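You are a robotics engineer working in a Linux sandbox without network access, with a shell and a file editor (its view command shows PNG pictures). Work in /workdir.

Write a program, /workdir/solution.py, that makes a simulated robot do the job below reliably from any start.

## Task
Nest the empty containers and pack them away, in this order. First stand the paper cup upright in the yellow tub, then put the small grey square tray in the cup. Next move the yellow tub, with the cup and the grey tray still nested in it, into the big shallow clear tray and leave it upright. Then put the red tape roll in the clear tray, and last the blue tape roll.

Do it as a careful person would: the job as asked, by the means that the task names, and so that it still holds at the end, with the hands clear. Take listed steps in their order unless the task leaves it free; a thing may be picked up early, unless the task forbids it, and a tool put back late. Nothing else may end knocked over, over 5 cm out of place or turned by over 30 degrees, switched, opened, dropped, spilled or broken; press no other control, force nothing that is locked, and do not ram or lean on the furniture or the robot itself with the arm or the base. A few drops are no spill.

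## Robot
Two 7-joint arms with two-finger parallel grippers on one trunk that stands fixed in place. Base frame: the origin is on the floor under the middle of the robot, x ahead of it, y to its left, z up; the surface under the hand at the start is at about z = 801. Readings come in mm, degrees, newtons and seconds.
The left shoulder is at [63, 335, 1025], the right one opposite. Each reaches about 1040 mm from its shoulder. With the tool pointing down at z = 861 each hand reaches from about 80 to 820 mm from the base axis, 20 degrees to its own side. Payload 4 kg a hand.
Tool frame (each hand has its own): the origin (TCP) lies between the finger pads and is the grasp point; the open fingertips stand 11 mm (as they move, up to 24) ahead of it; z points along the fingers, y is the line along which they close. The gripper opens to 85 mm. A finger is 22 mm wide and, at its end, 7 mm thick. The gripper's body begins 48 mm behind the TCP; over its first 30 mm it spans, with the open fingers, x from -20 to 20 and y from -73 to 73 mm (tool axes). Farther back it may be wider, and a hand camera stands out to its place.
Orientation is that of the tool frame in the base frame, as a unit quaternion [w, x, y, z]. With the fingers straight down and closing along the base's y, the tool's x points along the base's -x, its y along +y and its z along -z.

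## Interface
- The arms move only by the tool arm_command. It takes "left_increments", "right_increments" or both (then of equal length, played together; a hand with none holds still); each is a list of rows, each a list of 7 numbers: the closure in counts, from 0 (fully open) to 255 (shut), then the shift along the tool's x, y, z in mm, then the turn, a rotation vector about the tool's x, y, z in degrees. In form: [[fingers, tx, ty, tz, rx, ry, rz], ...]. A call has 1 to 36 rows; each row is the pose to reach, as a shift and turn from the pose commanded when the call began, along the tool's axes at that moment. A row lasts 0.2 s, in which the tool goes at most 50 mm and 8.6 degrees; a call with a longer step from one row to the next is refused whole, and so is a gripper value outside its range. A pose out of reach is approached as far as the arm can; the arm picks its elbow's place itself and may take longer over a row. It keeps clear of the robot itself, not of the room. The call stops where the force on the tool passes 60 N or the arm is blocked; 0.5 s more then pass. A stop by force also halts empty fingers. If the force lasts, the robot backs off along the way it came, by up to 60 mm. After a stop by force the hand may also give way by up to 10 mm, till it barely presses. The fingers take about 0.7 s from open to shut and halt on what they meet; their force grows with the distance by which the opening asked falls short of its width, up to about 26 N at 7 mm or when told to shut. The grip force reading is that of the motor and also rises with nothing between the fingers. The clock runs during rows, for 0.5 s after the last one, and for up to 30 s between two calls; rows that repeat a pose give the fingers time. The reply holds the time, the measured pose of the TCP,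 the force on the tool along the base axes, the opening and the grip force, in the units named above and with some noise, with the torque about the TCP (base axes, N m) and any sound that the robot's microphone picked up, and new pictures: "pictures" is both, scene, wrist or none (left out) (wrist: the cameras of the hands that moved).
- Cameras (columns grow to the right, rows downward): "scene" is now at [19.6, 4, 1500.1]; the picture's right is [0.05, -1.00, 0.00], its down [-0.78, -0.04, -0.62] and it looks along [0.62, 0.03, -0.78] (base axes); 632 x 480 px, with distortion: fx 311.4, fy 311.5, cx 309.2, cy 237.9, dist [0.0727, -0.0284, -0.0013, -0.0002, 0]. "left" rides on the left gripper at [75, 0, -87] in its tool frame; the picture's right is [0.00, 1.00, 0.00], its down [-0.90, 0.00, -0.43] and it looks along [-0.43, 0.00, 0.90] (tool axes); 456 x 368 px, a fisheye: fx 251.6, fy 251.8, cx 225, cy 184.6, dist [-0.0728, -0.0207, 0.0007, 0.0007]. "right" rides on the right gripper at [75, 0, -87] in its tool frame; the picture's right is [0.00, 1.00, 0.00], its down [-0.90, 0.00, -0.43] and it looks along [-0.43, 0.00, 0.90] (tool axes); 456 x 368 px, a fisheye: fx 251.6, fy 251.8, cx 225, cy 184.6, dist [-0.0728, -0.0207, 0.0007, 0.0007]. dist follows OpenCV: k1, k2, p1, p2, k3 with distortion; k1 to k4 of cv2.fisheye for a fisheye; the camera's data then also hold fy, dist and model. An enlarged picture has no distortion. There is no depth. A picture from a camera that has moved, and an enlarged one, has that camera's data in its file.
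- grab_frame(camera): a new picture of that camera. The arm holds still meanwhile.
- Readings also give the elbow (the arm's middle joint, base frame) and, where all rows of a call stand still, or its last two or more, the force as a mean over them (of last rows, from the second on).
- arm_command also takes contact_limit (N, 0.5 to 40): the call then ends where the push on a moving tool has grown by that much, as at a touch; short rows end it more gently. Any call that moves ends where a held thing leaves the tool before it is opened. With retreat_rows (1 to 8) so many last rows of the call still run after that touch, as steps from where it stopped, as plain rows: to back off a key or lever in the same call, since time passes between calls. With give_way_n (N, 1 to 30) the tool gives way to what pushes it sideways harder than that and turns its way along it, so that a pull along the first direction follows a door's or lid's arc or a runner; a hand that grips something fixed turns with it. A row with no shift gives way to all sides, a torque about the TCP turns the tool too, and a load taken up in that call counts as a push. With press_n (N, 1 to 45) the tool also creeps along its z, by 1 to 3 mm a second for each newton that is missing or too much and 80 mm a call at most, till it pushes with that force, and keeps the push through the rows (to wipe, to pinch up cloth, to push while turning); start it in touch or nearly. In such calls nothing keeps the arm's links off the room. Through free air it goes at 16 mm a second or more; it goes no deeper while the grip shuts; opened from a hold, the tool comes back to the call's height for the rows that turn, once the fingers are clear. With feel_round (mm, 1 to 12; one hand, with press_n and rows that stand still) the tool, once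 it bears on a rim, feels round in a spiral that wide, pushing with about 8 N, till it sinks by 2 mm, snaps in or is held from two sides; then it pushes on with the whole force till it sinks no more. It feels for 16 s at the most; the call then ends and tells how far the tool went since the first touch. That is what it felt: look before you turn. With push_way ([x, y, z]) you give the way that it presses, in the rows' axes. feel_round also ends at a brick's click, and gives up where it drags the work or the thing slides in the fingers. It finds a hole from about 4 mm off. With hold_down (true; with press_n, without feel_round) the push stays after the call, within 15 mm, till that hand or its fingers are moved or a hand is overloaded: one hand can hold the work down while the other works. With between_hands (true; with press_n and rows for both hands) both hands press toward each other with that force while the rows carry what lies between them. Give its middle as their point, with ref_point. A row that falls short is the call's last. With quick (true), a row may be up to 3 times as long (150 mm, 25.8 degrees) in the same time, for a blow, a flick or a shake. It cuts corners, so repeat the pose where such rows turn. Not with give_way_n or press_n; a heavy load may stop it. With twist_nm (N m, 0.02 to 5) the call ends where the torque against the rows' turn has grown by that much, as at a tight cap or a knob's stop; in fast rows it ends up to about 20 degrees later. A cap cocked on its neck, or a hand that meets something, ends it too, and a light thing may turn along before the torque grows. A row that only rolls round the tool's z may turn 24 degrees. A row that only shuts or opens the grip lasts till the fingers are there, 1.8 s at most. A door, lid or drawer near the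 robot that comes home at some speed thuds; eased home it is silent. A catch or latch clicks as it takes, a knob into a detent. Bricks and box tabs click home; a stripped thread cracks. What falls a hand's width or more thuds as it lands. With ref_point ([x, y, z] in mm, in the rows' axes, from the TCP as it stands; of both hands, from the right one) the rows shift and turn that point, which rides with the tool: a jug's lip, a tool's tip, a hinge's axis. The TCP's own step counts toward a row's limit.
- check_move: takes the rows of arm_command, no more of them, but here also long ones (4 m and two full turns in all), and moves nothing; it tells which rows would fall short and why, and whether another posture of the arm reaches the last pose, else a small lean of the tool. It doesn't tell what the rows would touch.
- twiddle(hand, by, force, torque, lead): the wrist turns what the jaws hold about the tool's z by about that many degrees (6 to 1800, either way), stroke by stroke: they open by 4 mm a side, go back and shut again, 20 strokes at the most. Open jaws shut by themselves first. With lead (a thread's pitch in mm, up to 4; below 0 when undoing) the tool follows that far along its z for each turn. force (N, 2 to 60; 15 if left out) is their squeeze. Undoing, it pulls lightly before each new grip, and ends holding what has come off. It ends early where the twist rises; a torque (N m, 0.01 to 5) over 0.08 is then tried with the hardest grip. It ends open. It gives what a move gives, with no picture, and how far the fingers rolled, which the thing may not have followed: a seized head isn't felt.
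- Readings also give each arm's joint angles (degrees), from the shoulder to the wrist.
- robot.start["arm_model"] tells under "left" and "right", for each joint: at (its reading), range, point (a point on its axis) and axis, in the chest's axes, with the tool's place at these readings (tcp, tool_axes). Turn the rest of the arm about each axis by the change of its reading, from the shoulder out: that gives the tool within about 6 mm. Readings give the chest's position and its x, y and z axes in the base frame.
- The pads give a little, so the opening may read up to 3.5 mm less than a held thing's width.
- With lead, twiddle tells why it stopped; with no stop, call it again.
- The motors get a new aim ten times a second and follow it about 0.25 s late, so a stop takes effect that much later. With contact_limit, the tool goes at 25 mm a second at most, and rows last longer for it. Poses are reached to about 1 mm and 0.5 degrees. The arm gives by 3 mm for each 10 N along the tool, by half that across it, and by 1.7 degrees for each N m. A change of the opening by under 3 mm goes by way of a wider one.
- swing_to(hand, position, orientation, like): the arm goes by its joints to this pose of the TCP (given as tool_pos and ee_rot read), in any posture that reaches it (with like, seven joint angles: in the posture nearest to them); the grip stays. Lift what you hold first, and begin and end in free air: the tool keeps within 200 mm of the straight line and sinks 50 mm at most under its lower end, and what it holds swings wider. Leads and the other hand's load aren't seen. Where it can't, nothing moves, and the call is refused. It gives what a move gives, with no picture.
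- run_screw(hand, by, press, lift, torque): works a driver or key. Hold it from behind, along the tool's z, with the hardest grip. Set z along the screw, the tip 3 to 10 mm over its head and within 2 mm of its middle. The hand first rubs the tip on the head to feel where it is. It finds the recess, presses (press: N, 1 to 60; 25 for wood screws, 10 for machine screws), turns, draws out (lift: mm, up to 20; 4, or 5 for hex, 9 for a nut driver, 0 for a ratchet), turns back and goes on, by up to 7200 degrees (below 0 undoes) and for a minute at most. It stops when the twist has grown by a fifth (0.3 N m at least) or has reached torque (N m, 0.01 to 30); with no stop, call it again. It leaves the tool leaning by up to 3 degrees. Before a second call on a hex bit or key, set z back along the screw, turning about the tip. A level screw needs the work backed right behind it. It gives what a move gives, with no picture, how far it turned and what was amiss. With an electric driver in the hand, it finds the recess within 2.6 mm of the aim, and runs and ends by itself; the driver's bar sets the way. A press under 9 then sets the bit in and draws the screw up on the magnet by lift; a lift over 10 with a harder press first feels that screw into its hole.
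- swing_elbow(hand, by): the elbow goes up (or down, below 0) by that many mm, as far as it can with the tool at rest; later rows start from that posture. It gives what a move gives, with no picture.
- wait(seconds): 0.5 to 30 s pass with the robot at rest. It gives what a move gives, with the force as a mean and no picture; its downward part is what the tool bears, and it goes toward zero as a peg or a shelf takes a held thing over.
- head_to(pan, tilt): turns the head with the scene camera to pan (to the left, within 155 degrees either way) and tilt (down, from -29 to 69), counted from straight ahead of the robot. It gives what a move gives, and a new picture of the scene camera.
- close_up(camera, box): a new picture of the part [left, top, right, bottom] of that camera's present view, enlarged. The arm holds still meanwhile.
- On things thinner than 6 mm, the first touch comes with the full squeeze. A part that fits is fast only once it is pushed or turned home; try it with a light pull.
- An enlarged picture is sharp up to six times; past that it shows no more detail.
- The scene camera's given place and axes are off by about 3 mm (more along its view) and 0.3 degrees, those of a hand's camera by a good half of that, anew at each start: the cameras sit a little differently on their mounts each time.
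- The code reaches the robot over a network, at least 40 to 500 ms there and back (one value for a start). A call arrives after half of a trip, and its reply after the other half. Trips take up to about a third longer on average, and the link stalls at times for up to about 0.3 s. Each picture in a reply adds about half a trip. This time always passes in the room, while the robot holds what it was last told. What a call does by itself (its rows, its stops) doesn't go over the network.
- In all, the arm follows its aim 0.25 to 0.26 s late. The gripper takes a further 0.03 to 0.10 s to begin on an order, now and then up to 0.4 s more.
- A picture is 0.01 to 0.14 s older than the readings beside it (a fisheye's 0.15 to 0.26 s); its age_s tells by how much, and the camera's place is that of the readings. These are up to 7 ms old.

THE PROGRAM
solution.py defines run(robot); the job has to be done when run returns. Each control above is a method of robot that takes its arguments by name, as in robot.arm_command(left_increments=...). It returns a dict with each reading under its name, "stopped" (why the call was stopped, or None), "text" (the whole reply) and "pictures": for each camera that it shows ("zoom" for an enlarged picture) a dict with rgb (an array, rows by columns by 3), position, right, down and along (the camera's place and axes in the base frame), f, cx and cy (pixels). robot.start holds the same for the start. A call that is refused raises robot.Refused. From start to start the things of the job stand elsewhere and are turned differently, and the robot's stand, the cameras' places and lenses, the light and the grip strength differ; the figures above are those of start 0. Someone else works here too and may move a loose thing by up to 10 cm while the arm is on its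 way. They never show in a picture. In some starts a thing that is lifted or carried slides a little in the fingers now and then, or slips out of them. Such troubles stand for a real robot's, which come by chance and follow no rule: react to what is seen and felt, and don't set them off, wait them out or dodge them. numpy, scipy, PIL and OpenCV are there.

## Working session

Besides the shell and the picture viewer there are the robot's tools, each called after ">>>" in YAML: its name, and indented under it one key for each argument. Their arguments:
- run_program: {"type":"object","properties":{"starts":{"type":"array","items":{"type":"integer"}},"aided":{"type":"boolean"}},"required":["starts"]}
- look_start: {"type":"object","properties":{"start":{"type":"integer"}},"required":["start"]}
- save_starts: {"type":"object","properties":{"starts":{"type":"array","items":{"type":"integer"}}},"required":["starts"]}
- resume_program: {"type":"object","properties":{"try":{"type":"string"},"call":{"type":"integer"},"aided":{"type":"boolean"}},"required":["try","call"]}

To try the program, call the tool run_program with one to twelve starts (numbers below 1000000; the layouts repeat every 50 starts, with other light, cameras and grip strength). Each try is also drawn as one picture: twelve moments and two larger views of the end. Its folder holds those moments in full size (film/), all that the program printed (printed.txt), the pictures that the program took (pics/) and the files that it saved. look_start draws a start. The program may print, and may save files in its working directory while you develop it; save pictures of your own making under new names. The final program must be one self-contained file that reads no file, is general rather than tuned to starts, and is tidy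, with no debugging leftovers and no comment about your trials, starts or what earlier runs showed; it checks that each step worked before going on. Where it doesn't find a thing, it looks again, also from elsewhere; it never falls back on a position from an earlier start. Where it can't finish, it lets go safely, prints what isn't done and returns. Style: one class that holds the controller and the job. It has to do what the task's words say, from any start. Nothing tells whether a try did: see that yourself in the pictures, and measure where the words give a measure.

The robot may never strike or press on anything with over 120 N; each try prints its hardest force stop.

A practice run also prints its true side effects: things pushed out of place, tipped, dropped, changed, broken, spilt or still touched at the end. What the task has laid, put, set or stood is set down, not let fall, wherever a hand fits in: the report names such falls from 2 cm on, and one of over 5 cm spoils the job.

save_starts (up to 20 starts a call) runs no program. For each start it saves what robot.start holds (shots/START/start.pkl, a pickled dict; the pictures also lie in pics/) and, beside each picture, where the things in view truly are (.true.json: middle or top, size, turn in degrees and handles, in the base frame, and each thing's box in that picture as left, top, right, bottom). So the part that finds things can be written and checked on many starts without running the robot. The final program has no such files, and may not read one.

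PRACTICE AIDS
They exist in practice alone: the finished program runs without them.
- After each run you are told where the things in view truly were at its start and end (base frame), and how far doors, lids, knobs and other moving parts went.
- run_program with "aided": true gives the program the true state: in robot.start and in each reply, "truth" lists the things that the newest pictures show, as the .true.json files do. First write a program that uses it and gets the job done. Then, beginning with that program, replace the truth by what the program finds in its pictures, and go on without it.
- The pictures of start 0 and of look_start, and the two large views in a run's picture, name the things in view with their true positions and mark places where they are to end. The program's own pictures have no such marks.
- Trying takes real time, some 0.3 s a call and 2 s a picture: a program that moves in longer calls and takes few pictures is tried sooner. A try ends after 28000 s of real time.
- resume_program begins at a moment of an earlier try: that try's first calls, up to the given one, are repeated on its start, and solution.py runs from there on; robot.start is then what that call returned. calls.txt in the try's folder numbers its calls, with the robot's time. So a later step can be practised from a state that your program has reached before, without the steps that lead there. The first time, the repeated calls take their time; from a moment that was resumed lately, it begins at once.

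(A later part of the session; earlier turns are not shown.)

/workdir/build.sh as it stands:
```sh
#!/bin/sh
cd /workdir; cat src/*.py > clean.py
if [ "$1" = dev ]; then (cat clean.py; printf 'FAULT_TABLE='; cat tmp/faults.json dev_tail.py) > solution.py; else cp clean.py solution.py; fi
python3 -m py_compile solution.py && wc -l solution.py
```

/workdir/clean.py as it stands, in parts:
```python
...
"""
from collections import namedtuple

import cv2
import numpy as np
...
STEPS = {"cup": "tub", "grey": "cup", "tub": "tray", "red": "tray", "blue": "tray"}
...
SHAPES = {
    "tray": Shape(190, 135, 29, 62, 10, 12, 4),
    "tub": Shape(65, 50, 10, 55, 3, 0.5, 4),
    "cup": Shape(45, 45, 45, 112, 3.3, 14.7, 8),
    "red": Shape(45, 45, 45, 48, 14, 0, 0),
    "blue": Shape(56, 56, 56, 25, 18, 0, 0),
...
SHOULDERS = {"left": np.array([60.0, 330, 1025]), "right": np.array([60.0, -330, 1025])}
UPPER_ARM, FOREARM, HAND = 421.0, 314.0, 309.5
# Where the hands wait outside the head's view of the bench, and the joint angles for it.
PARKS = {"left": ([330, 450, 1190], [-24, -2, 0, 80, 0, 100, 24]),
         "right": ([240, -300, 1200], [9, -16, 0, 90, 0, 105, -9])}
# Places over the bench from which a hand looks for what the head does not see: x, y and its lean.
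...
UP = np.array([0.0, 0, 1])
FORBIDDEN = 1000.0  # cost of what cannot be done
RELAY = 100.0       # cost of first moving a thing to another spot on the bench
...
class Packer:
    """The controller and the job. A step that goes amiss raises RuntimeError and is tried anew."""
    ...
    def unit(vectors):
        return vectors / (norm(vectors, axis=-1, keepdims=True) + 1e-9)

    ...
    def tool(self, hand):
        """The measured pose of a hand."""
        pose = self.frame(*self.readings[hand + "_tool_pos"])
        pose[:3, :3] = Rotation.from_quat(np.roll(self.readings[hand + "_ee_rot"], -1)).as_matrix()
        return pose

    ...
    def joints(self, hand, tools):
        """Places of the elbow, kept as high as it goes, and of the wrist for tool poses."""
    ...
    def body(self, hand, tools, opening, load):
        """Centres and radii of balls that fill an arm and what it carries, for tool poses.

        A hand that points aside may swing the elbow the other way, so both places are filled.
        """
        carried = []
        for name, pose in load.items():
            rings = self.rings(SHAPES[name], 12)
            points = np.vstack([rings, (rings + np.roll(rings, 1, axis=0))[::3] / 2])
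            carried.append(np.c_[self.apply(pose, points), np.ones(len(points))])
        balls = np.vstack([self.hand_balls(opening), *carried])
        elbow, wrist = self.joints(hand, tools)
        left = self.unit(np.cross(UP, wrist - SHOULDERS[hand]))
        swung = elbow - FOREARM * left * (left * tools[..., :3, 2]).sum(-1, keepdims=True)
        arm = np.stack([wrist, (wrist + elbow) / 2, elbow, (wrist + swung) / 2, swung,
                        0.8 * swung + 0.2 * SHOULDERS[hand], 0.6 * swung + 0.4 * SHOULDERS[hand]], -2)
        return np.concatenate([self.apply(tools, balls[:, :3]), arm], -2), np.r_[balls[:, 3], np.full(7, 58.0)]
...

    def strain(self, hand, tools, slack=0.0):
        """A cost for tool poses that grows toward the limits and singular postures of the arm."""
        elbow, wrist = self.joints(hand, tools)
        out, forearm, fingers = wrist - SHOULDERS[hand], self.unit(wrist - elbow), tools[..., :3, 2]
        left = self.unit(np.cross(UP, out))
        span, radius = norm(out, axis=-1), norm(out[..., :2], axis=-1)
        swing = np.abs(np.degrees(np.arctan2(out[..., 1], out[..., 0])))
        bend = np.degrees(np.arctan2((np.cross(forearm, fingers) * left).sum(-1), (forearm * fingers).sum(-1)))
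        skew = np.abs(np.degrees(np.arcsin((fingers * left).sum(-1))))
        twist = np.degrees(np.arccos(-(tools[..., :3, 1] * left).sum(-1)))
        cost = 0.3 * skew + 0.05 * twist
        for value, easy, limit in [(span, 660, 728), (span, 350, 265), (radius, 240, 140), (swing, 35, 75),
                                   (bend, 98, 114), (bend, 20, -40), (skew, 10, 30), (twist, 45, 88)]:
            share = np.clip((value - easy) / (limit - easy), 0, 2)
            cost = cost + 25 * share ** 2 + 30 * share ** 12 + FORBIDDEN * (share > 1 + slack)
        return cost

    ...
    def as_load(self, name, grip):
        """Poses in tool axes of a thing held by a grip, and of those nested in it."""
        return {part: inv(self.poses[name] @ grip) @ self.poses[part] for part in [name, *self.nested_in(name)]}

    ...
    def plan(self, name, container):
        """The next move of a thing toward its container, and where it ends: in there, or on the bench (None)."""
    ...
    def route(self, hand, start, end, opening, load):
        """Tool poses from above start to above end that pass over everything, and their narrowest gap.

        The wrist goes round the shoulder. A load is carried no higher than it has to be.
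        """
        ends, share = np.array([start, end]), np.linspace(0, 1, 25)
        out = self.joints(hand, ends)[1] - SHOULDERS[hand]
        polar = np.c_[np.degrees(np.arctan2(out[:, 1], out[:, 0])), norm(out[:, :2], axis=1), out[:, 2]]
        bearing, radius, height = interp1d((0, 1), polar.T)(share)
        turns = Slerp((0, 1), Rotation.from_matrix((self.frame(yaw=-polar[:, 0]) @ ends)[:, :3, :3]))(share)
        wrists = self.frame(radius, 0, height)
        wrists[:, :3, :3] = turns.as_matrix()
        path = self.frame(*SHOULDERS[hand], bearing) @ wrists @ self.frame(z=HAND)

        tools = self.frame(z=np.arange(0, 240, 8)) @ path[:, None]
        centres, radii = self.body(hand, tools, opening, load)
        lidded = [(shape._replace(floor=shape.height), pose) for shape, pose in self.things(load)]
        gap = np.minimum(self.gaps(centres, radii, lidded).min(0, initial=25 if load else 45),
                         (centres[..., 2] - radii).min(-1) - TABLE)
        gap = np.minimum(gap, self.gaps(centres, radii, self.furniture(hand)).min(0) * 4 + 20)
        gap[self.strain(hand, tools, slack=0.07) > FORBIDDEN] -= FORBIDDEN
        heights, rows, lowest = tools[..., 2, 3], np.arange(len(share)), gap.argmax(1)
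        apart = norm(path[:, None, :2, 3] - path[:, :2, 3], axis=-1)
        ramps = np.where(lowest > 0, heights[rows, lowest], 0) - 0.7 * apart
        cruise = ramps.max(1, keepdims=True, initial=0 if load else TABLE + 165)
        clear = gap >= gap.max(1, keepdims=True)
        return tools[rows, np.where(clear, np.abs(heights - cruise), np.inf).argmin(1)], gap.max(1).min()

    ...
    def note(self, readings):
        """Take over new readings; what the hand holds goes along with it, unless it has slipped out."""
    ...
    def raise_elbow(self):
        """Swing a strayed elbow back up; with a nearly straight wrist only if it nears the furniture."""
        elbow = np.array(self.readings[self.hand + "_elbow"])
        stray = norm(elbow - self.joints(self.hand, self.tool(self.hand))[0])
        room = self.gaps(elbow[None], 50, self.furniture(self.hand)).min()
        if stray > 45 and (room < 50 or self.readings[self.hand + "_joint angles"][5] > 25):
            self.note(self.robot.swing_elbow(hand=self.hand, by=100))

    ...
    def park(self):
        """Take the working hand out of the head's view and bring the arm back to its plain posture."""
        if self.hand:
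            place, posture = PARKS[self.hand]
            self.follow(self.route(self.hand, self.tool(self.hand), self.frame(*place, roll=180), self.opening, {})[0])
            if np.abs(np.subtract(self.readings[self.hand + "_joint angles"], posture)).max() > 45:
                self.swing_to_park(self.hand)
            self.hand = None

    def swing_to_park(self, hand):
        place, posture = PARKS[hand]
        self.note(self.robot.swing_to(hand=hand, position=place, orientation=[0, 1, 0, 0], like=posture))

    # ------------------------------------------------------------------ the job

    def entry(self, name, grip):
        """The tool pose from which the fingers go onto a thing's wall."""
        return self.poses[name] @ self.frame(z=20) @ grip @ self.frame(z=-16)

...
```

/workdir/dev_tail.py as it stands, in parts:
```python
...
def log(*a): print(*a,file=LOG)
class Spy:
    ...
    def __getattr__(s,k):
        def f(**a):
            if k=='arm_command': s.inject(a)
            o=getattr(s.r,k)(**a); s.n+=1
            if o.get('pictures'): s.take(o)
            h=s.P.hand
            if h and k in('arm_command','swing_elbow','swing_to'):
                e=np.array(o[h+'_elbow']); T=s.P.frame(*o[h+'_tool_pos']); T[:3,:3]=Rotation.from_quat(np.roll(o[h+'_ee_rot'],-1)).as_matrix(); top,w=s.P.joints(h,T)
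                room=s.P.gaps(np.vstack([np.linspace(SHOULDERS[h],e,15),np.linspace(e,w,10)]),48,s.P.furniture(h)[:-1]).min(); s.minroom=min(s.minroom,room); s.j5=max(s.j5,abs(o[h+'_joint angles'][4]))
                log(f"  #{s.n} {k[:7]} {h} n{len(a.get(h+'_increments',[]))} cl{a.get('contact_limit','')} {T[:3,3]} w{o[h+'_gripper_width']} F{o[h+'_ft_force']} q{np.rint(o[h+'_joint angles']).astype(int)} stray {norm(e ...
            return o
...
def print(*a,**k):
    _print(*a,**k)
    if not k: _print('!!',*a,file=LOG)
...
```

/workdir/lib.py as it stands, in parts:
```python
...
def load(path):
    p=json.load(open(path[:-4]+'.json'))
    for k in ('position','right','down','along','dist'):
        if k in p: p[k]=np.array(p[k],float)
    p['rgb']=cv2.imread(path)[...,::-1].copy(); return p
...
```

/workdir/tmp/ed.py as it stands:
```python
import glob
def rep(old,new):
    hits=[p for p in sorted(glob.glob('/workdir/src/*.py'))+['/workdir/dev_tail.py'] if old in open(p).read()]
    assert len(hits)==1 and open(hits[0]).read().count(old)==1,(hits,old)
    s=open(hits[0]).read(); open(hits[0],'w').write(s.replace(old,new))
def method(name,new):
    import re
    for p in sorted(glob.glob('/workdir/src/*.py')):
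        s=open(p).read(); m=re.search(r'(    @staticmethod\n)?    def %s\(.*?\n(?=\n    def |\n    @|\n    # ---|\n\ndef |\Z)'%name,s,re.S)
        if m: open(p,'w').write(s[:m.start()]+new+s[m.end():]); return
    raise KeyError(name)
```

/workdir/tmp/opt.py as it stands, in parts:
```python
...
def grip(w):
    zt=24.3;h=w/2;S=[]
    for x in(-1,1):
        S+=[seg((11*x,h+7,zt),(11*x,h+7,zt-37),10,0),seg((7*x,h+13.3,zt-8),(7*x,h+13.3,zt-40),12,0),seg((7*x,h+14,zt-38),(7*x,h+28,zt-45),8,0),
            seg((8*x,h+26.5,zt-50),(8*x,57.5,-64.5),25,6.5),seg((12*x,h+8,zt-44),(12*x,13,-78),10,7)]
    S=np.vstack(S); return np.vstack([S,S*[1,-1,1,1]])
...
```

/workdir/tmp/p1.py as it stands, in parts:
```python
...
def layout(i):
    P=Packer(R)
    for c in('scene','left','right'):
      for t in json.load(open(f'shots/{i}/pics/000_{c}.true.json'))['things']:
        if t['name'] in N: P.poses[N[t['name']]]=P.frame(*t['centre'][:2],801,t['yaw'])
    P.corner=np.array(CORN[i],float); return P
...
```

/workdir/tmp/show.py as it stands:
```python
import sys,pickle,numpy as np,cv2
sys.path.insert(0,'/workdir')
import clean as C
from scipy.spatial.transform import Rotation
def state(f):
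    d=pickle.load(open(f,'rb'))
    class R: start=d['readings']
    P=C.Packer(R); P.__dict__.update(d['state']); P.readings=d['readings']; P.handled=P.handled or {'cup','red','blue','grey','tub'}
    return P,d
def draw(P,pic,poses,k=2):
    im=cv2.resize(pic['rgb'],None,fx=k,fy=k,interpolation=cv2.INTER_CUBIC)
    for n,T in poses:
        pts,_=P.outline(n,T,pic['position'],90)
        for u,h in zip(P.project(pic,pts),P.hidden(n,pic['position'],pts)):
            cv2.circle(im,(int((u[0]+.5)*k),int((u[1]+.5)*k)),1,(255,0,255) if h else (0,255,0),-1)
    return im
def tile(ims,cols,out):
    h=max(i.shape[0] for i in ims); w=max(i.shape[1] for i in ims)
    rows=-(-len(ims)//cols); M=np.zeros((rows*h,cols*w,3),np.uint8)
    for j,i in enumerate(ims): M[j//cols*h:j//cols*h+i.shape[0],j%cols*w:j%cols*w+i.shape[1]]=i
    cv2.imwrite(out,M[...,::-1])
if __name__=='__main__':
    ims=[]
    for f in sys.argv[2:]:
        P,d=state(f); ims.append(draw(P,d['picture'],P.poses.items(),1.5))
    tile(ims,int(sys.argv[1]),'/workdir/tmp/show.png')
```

```bash
cd /workdir && ./build.sh dev && cat > tmp/t13.py <<'E'
import sys,re,glob,pickle,numpy as np
sys.path.insert(0,'/workdir')
from scipy.spatial.transform import Rotation as Rot
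import clean as C
M=pickle.load(open('/workdir/shots/0/start.pkl','rb'))['arm_model']
def fk(h,q):
    m=M[h]; R=np.eye(3); t=np.array([0,0,1024.9]); pts=[]
    for i in range(7):
        p=np.array(m['point'][i]); a=np.array(m['axis'][i]); pts.append(R@p+t)
        Ri=Rot.from_rotvec(a*np.radians(q[i]-m['at'][i])).as_matrix(); t=t+R@(p-Ri@p); R=R@Ri
    T=np.eye(4); T[:3,3]=R@m['tcp']+t; T[:3,:3]=R@np.array(m['tool_axes']).T
    return T,np.array(pts)
class R: start={}
P=C.Packer(R); rows=[]
for f in sorted(glob.glob('/workdir/runs/%s*/log.txt'%sys.argv[1])):
    lo=None
    for l in open(f):
        m=re.match(r'  #(\d+) arm_com (left|right).* q\[(.*?)\] stray (\d+) room (-?\d+)',l)
        if l.startswith('ROUND'):
            if lo and lo[0]<15: print(f[14:-8],plan,'bend %.0f skew %.0f j5 %d j6 %d stray %d room %d'%lo,'maxstray',ms,'maxj5',mj)
            lo=None; ms=0; mj=0;plan=None
        if l.startswith('PLAN') and plan is None: plan=' '.join(l.split()[1:7])
        if m:
            h=m[2]; q=[float(x) for x in m[3].split()]; T,pts=fk(h,q)
            e,w=P.joints(h,T); out=w-C.SHOULDERS[h]; fo=P.unit(w-e); fi=T[:3,2]; left=P.unit(np.cross(C.UP,out))
            bend=np.degrees(np.arctan2(np.cross(fo,fi)@left,fo@fi)); skew=np.degrees(np.arcsin(fi@left))
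            rows.append((bend,skew,(pts[3]-e)@left,q[4],q[5],int(m[4])))
            ms=max(ms,int(m[4])); mj=max(mj,abs(q[4]))
            if lo is None or bend<lo[0]: lo=(bend,skew,q[4],q[5],int(m[4]),int(m[5]))
rows=np.array(rows)
for a in range(-30,120,10):
    r=rows[(rows[:,0]>=a)&(rows[:,0]<a+10)]
    if len(r): print(a,len(r),'stray max',r[:,5].max(),'j5',np.abs(r[:,3]).max(),'skew',np.abs(r[:,1]).max().round())
E
python3 tmp/t13.py '0[01][9012]'
```

```text
1105 solution.py
009_start53 tub->None right cost 97 lean 29 bend 9 skew -3 j5 32 j6 11 stray 24 room 262 maxstray 56 maxj5 32.0
009_start53 tub->tray right cost 161 lean 58 bend -20 skew 2 j5 9 j6 -20 stray 5 room 224 maxstray 39 maxj5 16.0
009_start53 blue->tray left cost 134 lean 40 bend 15 skew -14 j5 -6 j6 16 stray 61 room 252 maxstray 62 maxj5 9.0
009_start56 tub->tray right cost 170 lean 58 bend -33 skew 12 j5 -17 j6 -33 stray 190 room 83 maxstray 195 maxj5 34.0
009_start56 tub->None right cost 63 lean 63 bend -17 skew 6 j5 -19 j6 -18 stray 106 room 209 maxstray 107 maxj5 29.0
009_start56 tub->None right cost 59 lean 58 bend -9 skew 6 j5 5 j6 -8 stray 43 room 249 maxstray 74 maxj5 8.0
009_start56 red->tray left cost 144 lean 54 bend -28 skew 9 j5 -12 j6 -28 stray 17 room 174 maxstray 21 maxj5 14.0
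009_start56 blue->tray right cost 130 lean 30 bend -1 skew -1 j5 6 j6 -1 stray 4 room 109 maxstray 30 maxj5 8.0
009_start57 tub->tray right cost 131 lean 43 bend -19 skew -17 j5 45 j6 -26 stray 200 room 236 maxstray 200 maxj5 53.0
009_start57 blue->tray right cost 130 lean 15 bend 14 skew 6 j5 -6 j6 14 stray 34 room 150 maxstray 34 maxj5 6.0
009_start58 tub->tray right cost 127 lean 36 bend 11 skew -28 j5 58 j6 21 stray 50 room 292 maxstray 50 maxj5 58.0
009_start58 tub->tray right cost 117 lean 36 bend 8 skew -28 j5 66 j6 21 stray 42 room 292 maxstray 48 maxj5 66.0
009_start58 blue->tray right cost 106 lean 15 bend 14 skew -1 j5 1 j6 14 stray 2 room 109 maxstray 28 maxj5 4.0
010_start158 tub->tray right cost 133 lean 36 bend 11 skew -29 j5 61 j6 24 stray 37 room 299 maxstray 46 maxj5 61.0
010_start158 blue->tray right cost 98 lean 15 bend 15 skew -2 j5 4 j6 15 stray 5 room 107 maxstray 31 maxj5 7.0
010_start158 blue->tray right cost 97 lean 15 bend 15 skew -1 j5 5 j6 15 stray 6 room 108 maxstray 33 maxj5 6.0
011_start101 tub->tray right cost 124 lean 36 bend 14 skew -22 j5 52 j6 23 stray 16 room 307 maxstray 47 maxj5 52.0
011_start101 red->tray right cost 100 lean 54 bend 13 skew -3 j5 40 j6 15 stray 36 room 290 maxstray 52 maxj5 40.0
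011_start101 blue->tray right cost 130 lean 30 bend -7 skew -3 j5 37 j6 -9 stray 40 room 110 maxstray 72 maxj5 37.0
011_start102 tub->tray right cost 104 lean 36 bend -16 skew 9 j5 -25 j6 -17 stray 102 room 102 maxstray 102 maxj5 32.0
011_start102 blue->tray left cost 105 lean 30 bend 13 skew -12 j5 -12 j6 14 stray 48 room 248 maxstray 65 maxj5 20.0
011_start104 tub->tray right cost 90 lean 29 bend 11 skew -20 j5 64 j6 24 stray 14 room 266 maxstray 66 maxj5 64.0
011_start104 red->tray right cost 75 lean 47 bend 8 skew -2 j5 10 j6 8 stray 4 room 117 maxstray 55 maxj5 18.0
011_start105 tub->tray right cost 119 lean 50 bend -15 skew 4 j5 -11 j6 -15 stray 51 room 237 maxstray 62 maxj5 16.0
011_start105 red->tray left cost 90 lean 40 bend -4 skew 6 j5 -10 j6 -4 stray 25 room 158 maxstray 48 maxj5 10.0
011_start105 blue->tray left cost 145 lean 40 bend 5 skew 1 j5 14 j6 5 stray 5 room 276 maxstray 36 maxj5 15.0
011_start109 tub->tray right cost 89 lean 29 bend 13 skew -22 j5 64 j6 27 stray 18 room 303 maxstray 55 maxj5 64.0
011_start109 blue->tray right cost 110 lean 30 bend -7 skew -17 j5 116 j6 14 stray 16 room 202 maxstray 69 maxj5 116.0
011_start110 tub->None right cost 163 lean 29 bend -3 skew -14 j5 98 j6 17 stray 20 room 300 maxstray 100 maxj5 98.0
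011_start110 tub->tray right cost 135 lean 58 bend -23 skew 8 j5 9 j6 -22 stray 46 room 214 maxstray 53 maxj5 10.0
011_start110 blue->tray right cost 129 lean 30 bend -8 skew -0 j5 0 j6 -8 stray 7 room 119 maxstray 25 maxj5 3.0
011_start111 tub->None right cost 195 lean 22 bend 6 skew -5 j5 28 j6 7 stray 3 room 247 maxstray 18 maxj5 28.0
011_start111 blue->tray right cost 91 lean 15 bend 14 skew -5 j5 -4 j6 14 stray 26 room 137 maxstray 31 maxj5 4.0
011_start112 tub->tray right cost 91 lean 36 bend -13 skew -2 j5 29 j6 -15 stray 46 room 260 maxstray 71 maxj5 32.0
011_start112 red->tray right cost 102 lean 54 bend 9 skew -2 j5 19 j6 9 stray 10 room 198 maxstray 49 maxj5 39.0
011_start112 blue->tray right cost 99 lean 30 bend 2 skew -3 j5 14 j6 2 stray 7 room 124 maxstray 53 maxj5 16.0
012_start106 tub->tray right cost 146 lean 43 bend -13 skew 26 j5 -48 j6 -17 stray 233 room 14 maxstray 233 maxj5 56.0
012_start106 red->tray right cost 146 lean 54 bend 12 skew -2 j5 4 j6 12 stray 4 room 305 maxstray 53 maxj5 4.0
012_start106 blue->tray right cost 108 lean 30 bend -2 skew 1 j5 -21 j6 -2 stray 18 room 107 maxstray 54 maxj5 22.0
012_start113 tub->tray left cost 168 lean 58 bend -27 skew 10 j5 8 j6 -26 stray 106 room 367 maxstray 107 maxj5 39.0
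012_start113 blue->tray right cost 142 lean 40 bend -19 skew -14 j5 39 j6 -23 stray 165 room 140 maxstray 165 maxj5 50.0
012_start114 red->tray left cost 62 lean 40 bend 5 skew -1 j5 -8 j6 5 stray 9 room 253 maxstray 61 maxj5 9.0
012_start114 blue->tray right cost 91 lean 15 bend 15 skew 0 j5 -23 j6 16 stray 24 room 109 maxstray 51 maxj5 23.0
012_start115 tub->tray right cost 100 lean 29 bend 8 skew 22 j5 -53 j6 13 stray 69 room 163 maxstray 69 maxj5 53.0
012_start115 red->tray left cost 78 lean 40 bend -0 skew -4 j5 -17 j6 0 stray 29 room 188 maxstray 87 maxj5 18.0
012_start115 blue->tray right cost 98 lean 15 bend 13 skew -1 j5 19 j6 14 stray 24 room 129 maxstray 70 maxj5 23.0
012_start116 blue->tray right cost 92 lean 15 bend 15 skew -7 j5 28 j6 17 stray 11 room 226 maxstray 47 maxj5 28.0
012_start117 red->tray right cost 102 lean 54 bend 10 skew -4 j5 30 j6 11 stray 14 room 177 maxstray 41 maxj5 34.0
012_start117 blue->tray left cost 114 lean 40 bend -13 skew -9 j5 -2 j6 -12 stray 67 room 413 maxstray 72 maxj5 15.0
012_start118 blue->tray left cost 124 lean 40 bend -11 skew -8 j5 -4 j6 -11 stray 65 room 400 maxstray 65 maxj5 11.0
012_start119 tub->tray right cost 128 lean 43 bend -25 skew 16 j5 -45 j6 -37 stray 261 room 60 maxstray 261 maxj5 114.0
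012_start119 blue->tray right cost 112 lean 30 bend 3 skew -23 j5 73 j6 11 stray 65 room 225 maxstray 69 maxj5 73.0
-30 21 stray max 261.0 j5 45.0 skew 16.0
-20 48 stray max 247.0 j5 52.0 skew 26.0
-10 70 stray max 204.0 j5 116.0 skew 27.0
0 89 stray max 177.0 j5 104.0 skew 29.0
10 266 stray max 117.0 j5 104.0 skew 30.0
20 687 stray max 119.0 j5 109.0 skew 31.0
30 624 stray max 113.0 j5 113.0 skew 29.0
40 736 stray max 87.0 j5 114.0 skew 23.0
50 468 stray max 159.0 j5 137.0 skew 23.0
60 160 stray max 70.0 j5 27.0 skew 15.0
70 66 stray max 64.0 j5 25.0 skew 16.0
80 42 stray max 24.0 j5 6.0 skew 6.0
90 118 stray max 44.0 j5 7.0 skew 16.0
100 122 stray max 211.0 j5 162.0 skew 1.0
```

```bash
cd /workdir && ls -lt tmp | head -20; cat tmp/p2.py; nproc
```

```text
total 12484
-rw-r--r-- 1 agent agent    1828 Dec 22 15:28 t13.py
-rw-r--r-- 1 agent agent    1316 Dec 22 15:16 scan.py
-rw-r--r-- 1 agent agent       3 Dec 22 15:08 faults.json
-rw-r--r-- 1 agent agent     870 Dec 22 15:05 t12.py
-rw-r--r-- 1 agent agent     691 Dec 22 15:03 t11.py
-rw-r--r-- 1 agent agent    1197 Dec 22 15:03 show.py
-rw-r--r-- 1 agent agent     764 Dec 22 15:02 t10.py
-rw-r--r-- 1 agent agent  227467 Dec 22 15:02 show.png
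-rw-r--r-- 1 agent agent     820 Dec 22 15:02 t9.py
-rw-r--r-- 1 agent agent    1735 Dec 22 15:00 t8.py
-rw-r--r-- 1 agent agent     858 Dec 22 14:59 t7.py
-rw-r--r-- 1 agent agent     964 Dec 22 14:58 t6.py
-rw-r--r-- 1 agent agent     894 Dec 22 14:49 t3b.py
-rw-r--r-- 1 agent agent     612 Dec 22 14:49 ed.py
-rw-r--r-- 1 agent agent    1214 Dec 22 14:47 t5.py
-rw-r--r-- 1 agent agent     569 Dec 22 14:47 t4.py
-rw-r--r-- 1 agent agent     847 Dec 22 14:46 t3.py
-rw-r--r-- 1 agent agent    1024 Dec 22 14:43 t2.py
-rw-r--r-- 1 agent agent     437 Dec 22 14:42 t1.py
exec(open('tmp/p1.py').read().split("if __name__")[0])
P=layout(3); P.poses['cup']=P.poses['tub']@P.frame(-16,0,4)
G=P.grips('tub'); side,lean,yaw=P.combinations((-1,1),PINCHES['tub'].leans,(0,90,180,270))
B=P.hand_balls(18)
for g,s,l,y in zip(G,side,lean,yaw):
    T=P.poses['tub']@g; c=P.apply(T,B[:,:3])
    d1=P.distance(SHAPES['tub'],P.poses['tub'],c)-B[:,3]; d2=P.distance(SHAPES['cup'],P.poses['cup'],c)-B[:,3]
    if d2.min()>-8: print(y,s,l,'tub',round(d1.min(),1),B[d1.argmin()],'cup',round(d2.min(),1),B[d2.argmin()],[round(float(P.strain(h,T))) for h in SHOULDERS])
2
```

```bash
cd /workdir && cat tmp/p1.py; cat tmp/t8.py; python3 -c "
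import json;print(json.load(open('shots/0/pics/000_scene.true.json')))" | cut -c1-3000
```

```text
import sys,time,json,pickle; sys.path.insert(0,'/workdir')
exec(open('src/a_head.py').read()+open('src/c_plan.py').read())
np.set_printoptions(precision=0,suppress=True,linewidth=200)
N={'clear top tray':'tray','yellow parts tub':'tub','paper cup':'cup','tape roll':'red','masking tape':'blue','bracket tray':'grey'}
class R: start={}
CORN=pickle.load(open('tmp/corners.pkl','rb'))
def layout(i):
    P=Packer(R)
    for c in('scene','left','right'):
      for t in json.load(open(f'shots/{i}/pics/000_{c}.true.json'))['things']:
        if t['name'] in N: P.poses[N[t['name']]]=P.frame(*t['centre'][:2],801,t['yaw'])
    P.corner=np.array(CORN[i],float); return P
def desc(P,h,T):
    w=P.joints(h,T)[1]-SHOULDERS[h]; az=np.degrees(np.arctan2(w[1],w[0])); hd=np.degrees(np.arctan2(T[0,1],-T[1,1]))
    return f"{T[:2,3]} sp{norm(w):.0f} az{az:.0f} tw{hd-az:.0f}"
def play(P,verbose=True,hook=None):
    worst=[]
    for n,c in STEPS.items():
      for c in (c,c,c):
        t0=time.time()
        try: m,c=P.plan(n,c)
        except RuntimeError as e:
            print('   ',n,c,e); worst.append(999); break
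        g1=P.gaps(*P.body(m.hand,m.pick,PINCHES[n].opening,{}),P.things([n])).min(); own=P.gaps(*P.body(m.hand,m.pick,PINCHES[n].opening,{}),[(SHAPES[n],P.poses[n])]).min()
        L=P.as_load(n,m.grip)
        g2=P.gaps(*P.body(m.hand,m.place,PINCHES[n].release,{}),P.things(L)).min()
        f=P.gaps(*P.body(m.hand,np.array([m.pick,m.place]),PINCHES[n].opening,{}),P.furniture(m.hand)).min()
        r=P.route(m.hand,m.pick,m.place,5,L); park=P.frame(*PARKS[m.hand][0],roll=180)
        r0=P.route(m.hand,park,m.pick,30,{})
        for k,v in L.items(): P.poses[k]=m.place@v
        r1=P.route(m.hand,m.place,park,30,{})
        if r0 is None or r1 is None: print('no route',n,r0 is None); worst.append(998)
        elif verbose: print(f"   {n:5s}{m.hand:6s} c{m.cost:4.0f} lean{np.degrees(np.arccos(-m.grip[2,2])):3.0f} {desc(P,m.hand,m.pick)} -> {desc(P,m.hand,m.place)} own {own:.1f} gaps {g1:.1f} {g2:.1f} furn {f:.0f} hover {r0[-1,2,3]-m.pick[2,3]:.0f} lift {r[0,2,3]-m.pick[2,3]:.0f} {r[-1,2,3]-m.place[2,3]:.0f} t{time.time()-t0:.1f}")
        worst.append(round(m.cost)*(1 if c else -1))
        if hook and r0 is not None and r1 is not None: hook(P,n,m,park,r0,r,r1)
        if c: break
    return worst
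def draw(P):
    im=np.full((300,400,3),60,np.uint8)
    for s,T in P.furniture('left')[:-1]+P.things(()):
        q=P.apply(T,P.rings(s)[:48]); cv2.polylines(im,[np.c_[200-q[:,1]/2.2-60,300-(q[:,0]-560)/2.2].astype(np.int32)],True,(255,255,255))
    return im
if __name__=='__main__':
    from mont import mont
    ims=[]
    for i in map(int,sys.argv[1:]):
        P=layout(i); print(i,P.corner); play(P); ims.append(draw(P))
    cv2.imwrite('tmp/a.png',mont(ims,4,400,300,sys.argv[1:]))
from show import *
import glob,json
sys.path.insert(0,'/workdir'); import lib
np.set_printoptions(precision=2,suppress=True,linewidth=200)
old=C.Packer.likeness
def mk(k,m):
    def f(name,rgb):
        if name!='grey': return old(name,rgb)
        r,g,b=np.moveaxis(rgb,-1,0); level=rgb.max(-1)+20
        return np.maximum(b-k*np.maximum(np.ptp(rgb,axis=-1)-m*level,0),0), b+20 if k==0 else level
    return staticmethod(f)
cases=[]
for f in sorted(glob.glob('/workdir/runs/0[01]*/st*.pkl')):
    P,d=state(f); t=d['truth'].get('grey')
    if t and t['centre'][2]<812 and 'grey' in P.poses and 'grey' not in P.load:
        pic=d['picture']; head=pic.get('model')!='fisheye'
        if head or np.linalg.norm(P.tool(P.hand)[:2,3]-t['centre'][:2])<60: cases.append((f,P,d,t,head))
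cases=cases[::3]; print(len(cases))
for k,m in ((0,0),(1,.2),(2,.25)):
    C.Packer.likeness=mk(k,m); R={0:[],1:[]}
    for f,P,d,t,head in cases:
        c=np.array(t['centre'][:2]); T=P.frame(*c,801,t['yaw']); s,T2=P.refine('grey',T,d['picture'])
        P.poses.pop('grey',None)
        S=P.sightings('grey',d['picture'],*((P.corner,P.corner+C.FREE_TOP) if head else (c-120,c+120)))
        good=[x.score/.9 for x in S if np.linalg.norm(x.pose[:2,3]-c)<15]; bad=[x.score/.9 for x in S if np.linalg.norm(x.pose[:2,3]-c)>=15]
        R[head].append((s,np.linalg.norm(T2[:2,3]-c),max(good,default=0),max(bad,default=0)))
    for h in R: r=np.array(R[h]); print(k,m,'head' if h else 'wrist',r.mean(0),r.min(0),r.max(0))
    P,d=state(sorted(glob.glob('/workdir/runs/010_start55/st*.pkl'))[-1]); z=lib.load('/workdir/runs/010_start55/pics/113_zoom.png'); print(P.refine('grey',P.poses['grey'],d['picture']).score,P.refine('grey',P.poses['grey'],z).score)
{'time_s': 0.0, 'things': [{'name': 'paper cup', 'centre': [391.0, -54.0, 858.0], 'size': [90.0, 88.0, 112.0], 'yaw': 94.0, 'tilt': 0, 'foot_top_z': [801.0, 914.0], 'box': [326, 258, 367, 309]}, {'name': 'count tub', 'top': [460.0, 106.0, 805.0], 'size': [124.0, 94.0], 'yaw': -61.0}, {'name': 'bracket tray', 'centre': [532.0, 377.0, 809.0], 'size': [46.0, 50.0, 16.0], 'yaw': 44.0, 'tilt': 0, 'foot_top_z': [801.0, 817.0], 'box': [175, 234, 200, 255]}, {'name': 'yellow parts tub', 'centre': [460.0, 106.0, 829.0], 'size': [130.0, 100.0, 55.0], 'yaw': -61.0, 'tilt': 0, 'foot_top_z': [801.0, 856.0], 'box': [250, 239, 310, 294]}, {'name': 'tub tray', 'top': [946.0, -34.0, 805.0], 'size': [360.0, 250.0], 'yaw': 113.0}, {'name': 'tape roll', 'centre': [820.0, 390.0, 825.0], 'size': [90.0, 86.0, 48.0], 'yaw': 71.0, 'tilt': 0, 'foot_top_z': [801.0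, 849.0], 'box': [194, 162, 223, 188]}, {'name': 'clear top tray', 'centre': [946.0, -34.0, 832.0], 'size': [370.0, 260.0, 62.0], 'yaw': 113.0, 'tilt': 0, 'foot_top_z': [801.0, 863.0], 'box': [276, 115, 385, 193]}, {'name': 'masking tape', 'centre': [472.0, -302.0, 814.0], 'size': [112.0, 112.0, 25.0], 'yaw': 129.0, 'tilt': 0, 'foot_top_z': [801.0, 826.0], 'box': [415, 252, 465, 295]}]}
```

```bash
cd /workdir && cat > tmp/p3.py <<'E'
exec(open('tmp/p1.py').read().split("def play")[0])
def play(P):
    out=[]
    for n,c0 in STEPS.items():
        for _ in range(3):
            try: m,c=P.plan(n,c0)
            except RuntimeError as e: out.append(f'{n}:FAIL'); break
            for k,v in P.as_load(n,m.grip).items(): P.poses[k]=m.place@v
            out.append(f"{n}{'' if c else '>RELAY'}:{m.hand[0]}{np.degrees(np.arccos(-m.grip[2,2])):.0f}/{m.cost:.0f}")
            if c: break
    return ' '.join(out)
if __name__=='__main__':
    for i in range(20): print(i,play(layout(i)))
E
python3 tmp/p3.py > tmp/before.txt
cd tmp && python3 - <<'E'
from ed import *
rep('''        twist = np.degrees(np.arccos(-(tools[..., :3, 1] * left).sum(-1)))
''','''        skew *= np.interp(bend, (-5, 12), (2.6, 1))  # with the wrist straight, it takes a wide swing of the elbow
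        twist = np.degrees(np.arccos(-(tools[..., :3, 1] * left).sum(-1)))
''')
E
cd ..; python3 tmp/p3.py > tmp/after.txt; paste -d'\n' tmp/before.txt tmp/after.txt
```

```text
0 cup:r17/28 grey:l12/135 tub:r36/112 red:l47/101 blue:l40/134
0 cup:r17/28 grey:l12/135 tub:r36/146 red:l47/101 blue:l40/135
1 cup:r17/27 grey:l12/132 tub:r36/121 red:r54/109 blue:r40/132
1 cup:r17/27 grey:l12/132 tub:r36/121 red:r54/109 blue:r30/136
2 cup:l17/28 grey:r12/150 tub:r36/103 red:r30/64 blue:l30/104
2 cup:l17/28 grey:r12/150 tub:r29/98 red:r30/63 blue:l30/112
3 cup:l17/28 grey:l12/131 tub>RELAY:r15/170 tub:r58/180 red:r40/101 blue:l40/130
3 cup:l17/28 grey:l12/131 tub>RELAY:r15/259 tub:r58/212 red:r40/101 blue:l40/130
4 cup:r17/27 grey:l12/134 tub:r29/87 red:r47/74 blue:r15/92
4 cup:r17/27 grey:l12/134 tub:r22/92 red:r47/76 blue:r15/89
5 cup:r17/27 grey:l12/133 tub>RELAY:r15/180 tub:r50/140 red:l40/94 blue:l40/151
5 cup:r17/27 grey:l12/133 tub>RELAY:r15/271 tub:r50/151 red:l40/98 blue:l40/152
6 cup:r17/27 grey:l12/131 tub:r43/168 red>RELAY:l15/39 red:r30/85 blue:r40/144
6 cup:r17/27 grey:l12/131 tub>RELAY:l29/127 tub:r50/112 red>RELAY:l15/41 red:r40/72 blue:r30/154
7 cup:r8/30 grey:l12/131 tub:r43/123 red:l40/77 blue:r30/131
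7 cup:r8/30 grey:l12/131 tub>RELAY:r29/115 tub:r43/97 red:r40/77 blue:r15/140
8 cup:r17/27 grey:r12/136 tub:r36/137 red:r40/72 blue:r15/109
8 cup:r17/27 grey:r12/136 tub:r15/98 red:r47/71 blue:r15/157
9 cup:r17/27 grey:l12/136 tub:r29/92 red:r47/76 blue:r30/110
9 cup:r17/27 grey:l12/136 tub:r29/92 red:r47/76 blue:r30/134
10 cup:r8/28 grey:l12/136 tub>RELAY:r29/141 tub:r50/124 red:r40/83 blue:r30/125
10 cup:r8/28 grey:l12/136 tub>RELAY:r22/197 tub:r50/127 red:r40/83 blue:r30/126
11 cup:r17/26 grey:l12/135 tub>RELAY:r22/171 tub:r15/67 red:l30/46 blue:r15/87
11 cup:r17/26 grey:l12/135 tub>RELAY:r22/172 tub:r15/67 red:l30/46 blue:r15/87
12 cup:r17/29 grey:r12/133 tub:r36/92 red:r54/102 blue:r30/101
12 cup:r17/29 grey:r12/133 tub:r36/93 red:r54/102 blue:r30/101
13 cup:r8/33 grey:l12/136 tub>RELAY:r15/149 tub:r50/128 red:r47/93 blue:l47/154
13 cup:r8/33 grey:l12/136 tub>RELAY:l29/162 tub:r50/111 red:r47/93 blue:l47/154
14 cup:l17/29 grey:l12/137 tub:r22/72 red:l30/60 blue:r15/89
14 cup:l17/29 grey:l12/137 tub:r22/72 red:l30/60 blue:r15/89
15 cup:r17/29 grey:l12/132 tub:r29/107 red:l40/75 blue:r15/105
15 cup:r17/29 grey:l12/132 tub:r29/122 red:l40/81 blue:r15/106
16 cup:r17/27 grey:l12/135 tub:r15/66 red:r40/60 blue:r15/88
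16 cup:r17/27 grey:l12/135 tub:r15/66 red:r40/60 blue:r15/88
17 cup:r17/30 grey:l12/134 tub:r22/83 red:r54/102 blue:l40/114
17 cup:r17/30 grey:l12/134 tub:r22/83 red:r54/102 blue:l40/116
18 cup:r17/27 grey:l12/132 tub:r22/97 red:l40/81 blue:l40/126
18 cup:r17/27 grey:l12/132 tub:r22/97 red:l40/81 blue:l40/126
19 cup:r17/27 grey:l12/133 tub:r43/130 red:r40/69 blue:r30/116
19 cup:r17/27 grey:l12/133 tub:l43/156 red:r40/68 blue:r15/132
```

```bash
cd /workdir && cat > tmp/t14.py <<'E'
import sys; sys.argv=['','zzz']
exec(open('/workdir/tmp/t13.py').read().split("for f in sorted")[0])
np.set_printoptions(precision=0,suppress=True)
q1=np.array([9,-16,0,90,0,105,-9.])
for q0 in ([4,67,-54,43,-109,-39,152],[-31,30,-71,89,-137,-61,143],[-89,28,-140,90,-162,-111,132],[15,66,22,23,-39,54,29]):
    path=np.array([fk('right',np.array(q0)+s*(q1-q0))[0][:3,3] for s in np.linspace(0,1,41)])
    d=path[-1]-path[0]; t=np.clip((path-path[0])@d/(d@d),0,1)
    print(q0,'dev',np.linalg.norm(path-path[0]-t[:,None]*d,axis=1).max(),'sink',min(path[0,2],path[-1,2])-path[:,2].min(),'ymin',path[:,1].min())
E
python3 tmp/t14.py; sed -n 114,130p runs/012_start119/log.txt | cut -c1-200; sed -n 100,112p runs/012_start119/calls.txt | cut -c1-200
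```

```text
[4, 67, -54, 43, -109, -39, 152] dev 389.60766629016683 sink 0.0 ymin -298.6439785736205
[-31, 30, -71, 89, -137, -61, 143] dev 358.38772072022397 sink 0.0 ymin -298.6439785736205
[-89, 28, -140, 90, -162, -111, 132] dev 498.34941574963216 sink 8.08423524211139 ymin -301.3521027863434
[15, 66, 22, 23, -39, 54, 29] dev 94.17799424378764 sink 0.0 ymin -298.6439785736205
!! Looking again: it found no way there; nothing moved.
ROUND 104
  #105 arm_com right n1 cl [ 240.1 -298.8 1199.7] w16.1 F[0.7, 0.2, -0.6] q[ -88   28 -139   90 -162 -110  132] stray 204 room 234 t195.4  
!! Looking again: it found no way there; nothing moved.
ROUND 105
  #106 arm_com right n1 cl [ 240.3 -300.6 1199.2] w16.1 F[0.7, 0.1, 0.5] q[ -88   28 -140   91 -161 -110  132] stray 211 room 236 t196.8  
!! Looking again: it found no way there; nothing moved.
ROUND 106
  #107 arm_com right n1 cl [ 240.2 -300.5 1199.2] w16.1 F[0.0, -0.4, 1.5] q[ -88   28 -140   91 -161 -110  132] stray 211 room 236 t198.2  
!! Looking again: it found no way there; nothing moved.
ROUND 107
  #108 arm_com right n1 cl [ 240.1 -299.4 1200.3] w16.1 F[-0.2, 0.5, 0.3] q[ -88   28 -140   90 -162 -110  132] stray 209 room 233 t199.5  
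!! Looking again: it found no way there; nothing moved.
ROUND 108
  #109 arm_com right n1 cl [ 240.1 -300.6 1200.2] w16.1 F[0.1, -0.4, -0.1] q[ -88   28 -140   91 -161 -110  132] stray 209 room 236 t200.9  
  #110 swing_t right n0 cl [ 239.9 -299.8 1199.9] w16.1 F[-0.3, 0.0, -0.6] q[  8 -17  -1  92   0 105  -8] stray 2 room 237 t217.1  
  see#112 head tray q0.93 ok [915.3 -80.1 832. ] ERR [ 0.3 -3.1  0. ] yaw -1.2 tilt 0/0
100 183.9 s arm_command
101 187.2 s arm_command
102 188.4 s arm_command
103 191.2 s arm_command
104 194.1 s arm_command
105 195.4 s arm_command
106 196.8 s arm_command
107 198.2 s arm_command
108 199.5 s arm_command
109 200.9 s arm_command
110 217.1 s swing_to
111 218.4 s head_to
112 218.9 s close_up
```

```bash
cd /workdir && cat > solution.py <<'E'
import time
def run(robot):
    A=[9,-16,0,90,0,105,-9]; B=[-89,28,-140,90,-162,-111,132]
    for like in (A,B,A,B,A):
        for k in range(25):
            t=time.time()
            try:
                o=robot.swing_to(hand='right',position=[240,-300,1200],orientation=[0,1,0,0],like=like)
                print(k,o['right_joint angles'],o['time_s'],o['stopped'],round(time.time()-t,1)); break
            except robot.Refused as e: pass
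        else: print('never')
E
```

```text
(no output)
```

>>> resume_program:
  try: "012_start119"
  call: 104
  aided: true

```text
start 119: the program ran to its end; ended at 286 s after 39 calls; force stops 0; side effects: none; picture: runs/013_start119/film.png
truly, at the start (base frame, mm): paper cup middle [644.0, -365.0, 858.0], turned -59.0 degrees; count tub top [507.0, -25.0, 805.0], turned -35.0 degrees; bracket tray middle [480.0, 122.0, 809.0], turned 85.0 degrees; yellow parts tub middle [507.0, -25.0, 829.0], turned -35.0 degrees; tub tray top [915.0, -77.0, 805.0], turned -160.0 degrees; tape roll middle [698.0, 208.0, 825.0], turned 134.0 degrees; clear top tray middle [915.0, -77.0, 832.0], turned -160.0 degrees; masking tape middle [475.0, -385.0, 814.0], turned -21.0 degrees
truly, at the end (base frame, mm): paper cup middle [980.0, -106.0, 866.0], turned -63.0 degrees; count tub top [973.0, -87.0, 809.0], turned -70.0 degrees; bracket tray middle [980.0, -106.0, 872.0], turned -35.0 degrees; yellow parts tub middle [973.0, -87.0, 833.0], turned -70.0 degrees; tub tray top [915.0, -77.0, 805.0], turned -160.0 degrees; tape roll middle [698.0, 208.0, 825.0], turned 134.0 degrees; clear top tray middle [915.0, -77.0, 832.0], turned -160.0 degrees; masking tape middle [475.0, -385.0, 814.0], turned -21.0 degrees
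8 [8.1, -16.8, -0.6, 91.7, -0.2, 105.1, -8.6] 212.8 None 8.1
16 [-81.7, 30.4, -139.8, 90.7, -159.4, -111.9, 125.8] 233.2 None 7.5
6 [7.6, -16.8, -0.6, 91.8, -0.3, 104.9, -8.3] 253.2 None 8.6
4 [-82.6, 30.1, -139.8, 90.8, -159.5, -111.5, 126.6] 270.2 None 7.8
0 [7.7, -16.7, -0.8, 91.6, -0.3, 105.0, -8.8] 286.3 None 8.2
```

```bash
cd /workdir/tmp && python3 - <<'E'
from ed import *
rep('''        skew *= np.interp(bend, (-5, 12), (2.6, 1))  # with the wrist straight, it takes a wide swing of the elbow
''','')
method('swing_to_park','''    def swing_to_park(self, hand):
        """Go by the joints to the plain posture. The robot's search for a way may take many goes."""
        place, posture = PARKS[hand]
        for _ in range(30):
            with suppress(self.robot.Refused):
                self.note(self.robot.swing_to(hand=hand, position=place, orientation=[0, 1, 0, 0], like=posture))
                return
        raise RuntimeError(f"the {hand} arm finds no way to its plain posture")
''')
rep('from collections import namedtuple\n','from collections import namedtuple\nfrom contextlib import suppress\n')
method('strain','''    def strain(self, hand, tools, slack=0.0):
        """A cost for tool poses that grows toward the limits and singular postures of the arm."""
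        _, wrist, left, bend, skew = self.posture(hand, tools)
        out, skew = wrist - SHOULDERS[hand], np.abs(skew)
        span, radius = norm(out, axis=-1), norm(out[..., :2], axis=-1)
        swing = np.abs(np.degrees(np.arctan2(out[..., 1], out[..., 0])))
        twist = np.degrees(np.arccos(-(tools[..., :3, 1] * left).sum(-1)))
        cost = 0.3 * skew + np.interp(bend, (-10, 10), (0.2, 0)) * skew ** 2 + 0.05 * twist
        for value, easy, limit in [(span, 660, 728), (span, 350, 265), (radius, 240, 140), (swing, 35, 75),
                                   (bend, 98, 114), (bend, 20, -40), (skew, 10, 30), (twist, 45, 88)]:
            share = np.clip((value - easy) / (limit - easy), 0, 2)
            cost = cost + 25 * share ** 2 + 30 * share ** 12 + FORBIDDEN * (share > 1 + slack)
        return cost
''')
method('joints','''    def posture(self, hand, tools):
        """How an arm stands for tool poses, with its elbow as high as it goes."""
        fingers = tools[..., :3, 2]
        wrist = tools[..., :3, 3] - HAND * fingers
        span = norm(wrist - SHOULDERS[hand], axis=-1, keepdims=True)
        out = (wrist - SHOULDERS[hand]) / span
        left = self.unit(np.cross(UP, out))
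        along = (UPPER_ARM ** 2 - FOREARM ** 2 + span ** 2) / (2 * span)
        rise = np.sqrt(np.maximum(UPPER_ARM ** 2 - along ** 2, 0))
        elbow = SHOULDERS[hand] + along * out + rise * np.cross(out, left)
        bend = np.arctan2((np.cross(wrist - elbow, fingers) * left).sum(-1), ((wrist - elbow) * fingers).sum(-1))
        return Posture(elbow, wrist, left, np.degrees(bend), np.degrees(np.arcsin((fingers * left).sum(-1))))
''')
rep('''        elbow, wrist = self.joints(hand, tools)
        left = self.unit(np.cross(UP, wrist - SHOULDERS[hand]))
        swung = elbow - FOREARM * left * (left * tools[..., :3, 2]).sum(-1, keepdims=True)
''','''        elbow, wrist, left, bend, skew = self.posture(hand, tools)
        swung = elbow - left * np.clip(skew * np.interp(bend, (-15, 10), (14, 5.5)), -260, 260)[..., None]
''')
rep('''        A hand that points aside may swing the elbow the other way, so both places are filled.
''','''        A hand that points aside may swing the elbow the other way, the farther the straighter the
        wrist is, so both places are filled.
''')
rep('''UPPER_ARM, FOREARM, HAND = 421.0, 314.0, 309.5
''','''UPPER_ARM, FOREARM, HAND = 421.0, 314.0, 309.5
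# Places of elbow and wrist, the normal of the arm's plane, and the hand's angles in and out of that plane.
Posture = namedtuple("Posture", "elbow wrist left bend skew")
''')
rep("out = self.joints(hand, ends)[1] - SHOULDERS[hand]","out = self.posture(hand, ends).wrist - SHOULDERS[hand]")
rep("self.joints(self.hand, self.tool(self.hand))[0])","self.posture(self.hand, self.tool(self.hand)).elbow)")
rep("top,w=s.P.joints(h,T)","top,w=s.P.posture(h,T)[:2]")
E
cd ..; sed -i 's/P.joints(h,T)/P.posture(h,T)[:2]/' tmp/t13.py tmp/p1.py; grep -n "joints(" src/* dev_tail.py; ./build.sh dev; python3 tmp/p3.py
```

```text
1114 solution.py
0 cup:r17/28 grey:l12/135 tub:r36/130 red:l47/101 blue:l40/135
1 cup:r17/27 grey:l12/132 tub:r36/121 red:r54/109 blue:r30/136
2 cup:l17/28 grey:r12/150 tub:r29/99 red:r30/63 blue:l30/112
3 cup:l17/28 grey:l12/131 tub>RELAY:r15/248 tub:r58/204 red:r40/101 blue:l40/130
4 cup:r17/27 grey:l12/134 tub:r29/87 red:r47/74 blue:r15/92
5 cup:r17/27 grey:l12/133 tub>RELAY:r15/258 tub:r50/156 red:l40/98 blue:l40/152
6 cup:r17/27 grey:l12/131 tub>RELAY:l29/126 tub:r50/112 red>RELAY:l15/41 red:r40/72 blue:r30/154
7 cup:r8/30 grey:l12/131 tub:r36/131 red:r40/78 blue:r15/153
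8 cup:r17/27 grey:r12/136 tub:r36/137 red:r40/72 blue:r15/109
9 cup:r17/27 grey:l12/136 tub:r29/92 red:r47/76 blue:r30/134
10 cup:r8/28 grey:l12/136 tub>RELAY:r29/184 tub:r50/127 red:r40/83 blue:r30/127
11 cup:r17/26 grey:l12/135 tub>RELAY:r22/172 tub:r15/67 red:l30/46 blue:r15/87
12 cup:r17/29 grey:r12/133 tub:r36/94 red:r54/102 blue:r30/101
13 cup:r8/33 grey:l12/136 tub>RELAY:l29/161 tub:r50/111 red:r47/93 blue:l47/154
14 cup:l17/29 grey:l12/137 tub:r22/72 red:l30/60 blue:r15/89
15 cup:r17/29 grey:l12/132 tub:r29/115 red:l40/75 blue:r15/105
16 cup:r17/27 grey:l12/135 tub:r15/66 red:r40/60 blue:r15/88
17 cup:r17/30 grey:l12/134 tub:r22/83 red:r54/102 blue:l40/116
18 cup:r17/27 grey:l12/132 tub:r22/97 red:l40/81 blue:l40/126
19 cup:r17/27 grey:l12/133 tub:l43/156 red:r40/68 blue:r15/132
```

```bash
cd /workdir && cat > tmp/p4.py <<'E'
exec(open('tmp/p1.py').read().split("def play")[0])
for i in range(20):
    P=layout(i); print(i,P.corner,' '.join(f"{n} {P.poses[n][0,3]:.0f},{P.poses[n][1,3]:.0f}"+(f"/{np.degrees(np.arctan2(P.poses[n][1,0],P.poses[n][0,0]))%180:.0f}" if n in('tub','tray') else '') for n in SHAPES))
E
python3 tmp/p4.py
```

```text
0 [ 349. -370.] tray 946,-34/113 tub 460,106/119 cup 391,-54 red 820,390 blue 472,-302 grey 532,377
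1 [ 365. -428.] tray 986,-238/108 tub 588,69/14 cup 538,-162 red 684,381 blue 550,-355 grey 462,63
2 [ 191. -380.] tray 804,-113/160 tub 380,69/157 cup 454,-79 red 484,379 blue 301,-281 grey 292,227
3 [ 337. -366.] tray 1002,-35/163 tub 425,168/56 cup 495,-100 red 623,325 blue 580,-283 grey 516,347
4 [ 335. -425.] tray 860,-158/66 tub 507,-27/178 cup 481,-162 red 711,301 blue 425,-307 grey 593,172
5 [ 337. -432.] tray 960,-35/3 tub 555,-34/85 cup 450,-201 red 710,437 blue 406,-345 grey 569,185
6 [ 368. -420.] tray 978,-164/45 tub 541,7/63 cup 517,-145 red 741,423 blue 602,-336 grey 509,258
7 [ 335. -425.] tray 918,-59/25 tub 603,-122/89 cup 437,-351 red 736,238 blue 409,-165 grey 584,227
8 [ 329. -476.] tray 915,-209/15 tub 597,-45/168 cup 416,-127 red 767,174 blue 466,-417 grey 383,1
9 [ 333. -485.] tray 925,-246/88 tub 484,14/0 cup 566,-204 red 830,135 blue 476,-374 grey 546,157
10 [ 337. -482.] tray 978,-143/55 tub 414,-41/103 cup 402,-252 red 712,179 blue 542,-328 grey 407,137
11 [ 335. -430.] tray 757,-132/93 tub 404,-70/110 cup 548,-111 red 784,248 blue 455,-350 grey 552,46
12 [ 376. -434.] tray 934,-141/120 tub 547,-144/116 cup 468,-373 red 704,369 blue 627,-349 grey 473,67
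13 [ 335. -370.] tray 973,-93/56 tub 411,32/179 cup 396,-263 red 707,304 blue 596,-306 grey 566,114
14 [ 292. -498.] tray 801,-193/8 tub 415,162/90 cup 402,-37 red 797,276 blue 483,-289 grey 433,354
15 [ 285. -425.] tray 880,-134/24 tub 392,45/85 cup 407,-158 red 755,301 blue 401,-326 grey 444,338
16 [ 333. -425.] tray 811,-203/89 tub 498,36/71 cup 571,-169 red 636,328 blue 418,-193 grey 464,212
17 [ 333. -428.] tray 902,-89/77 tub 527,16/177 cup 484,-373 red 855,199 blue 419,-173 grey 475,137
18 [ 340. -430.] tray 902,-64/45 tub 564,119/90 cup 446,30 red 882,345 blue 407,-173 grey 581,384
19 [ 374. -484.] tray 915,-77/20 tub 507,-25/145 cup 644,-365 red 698,208 blue 475,-385 grey 480,122
```

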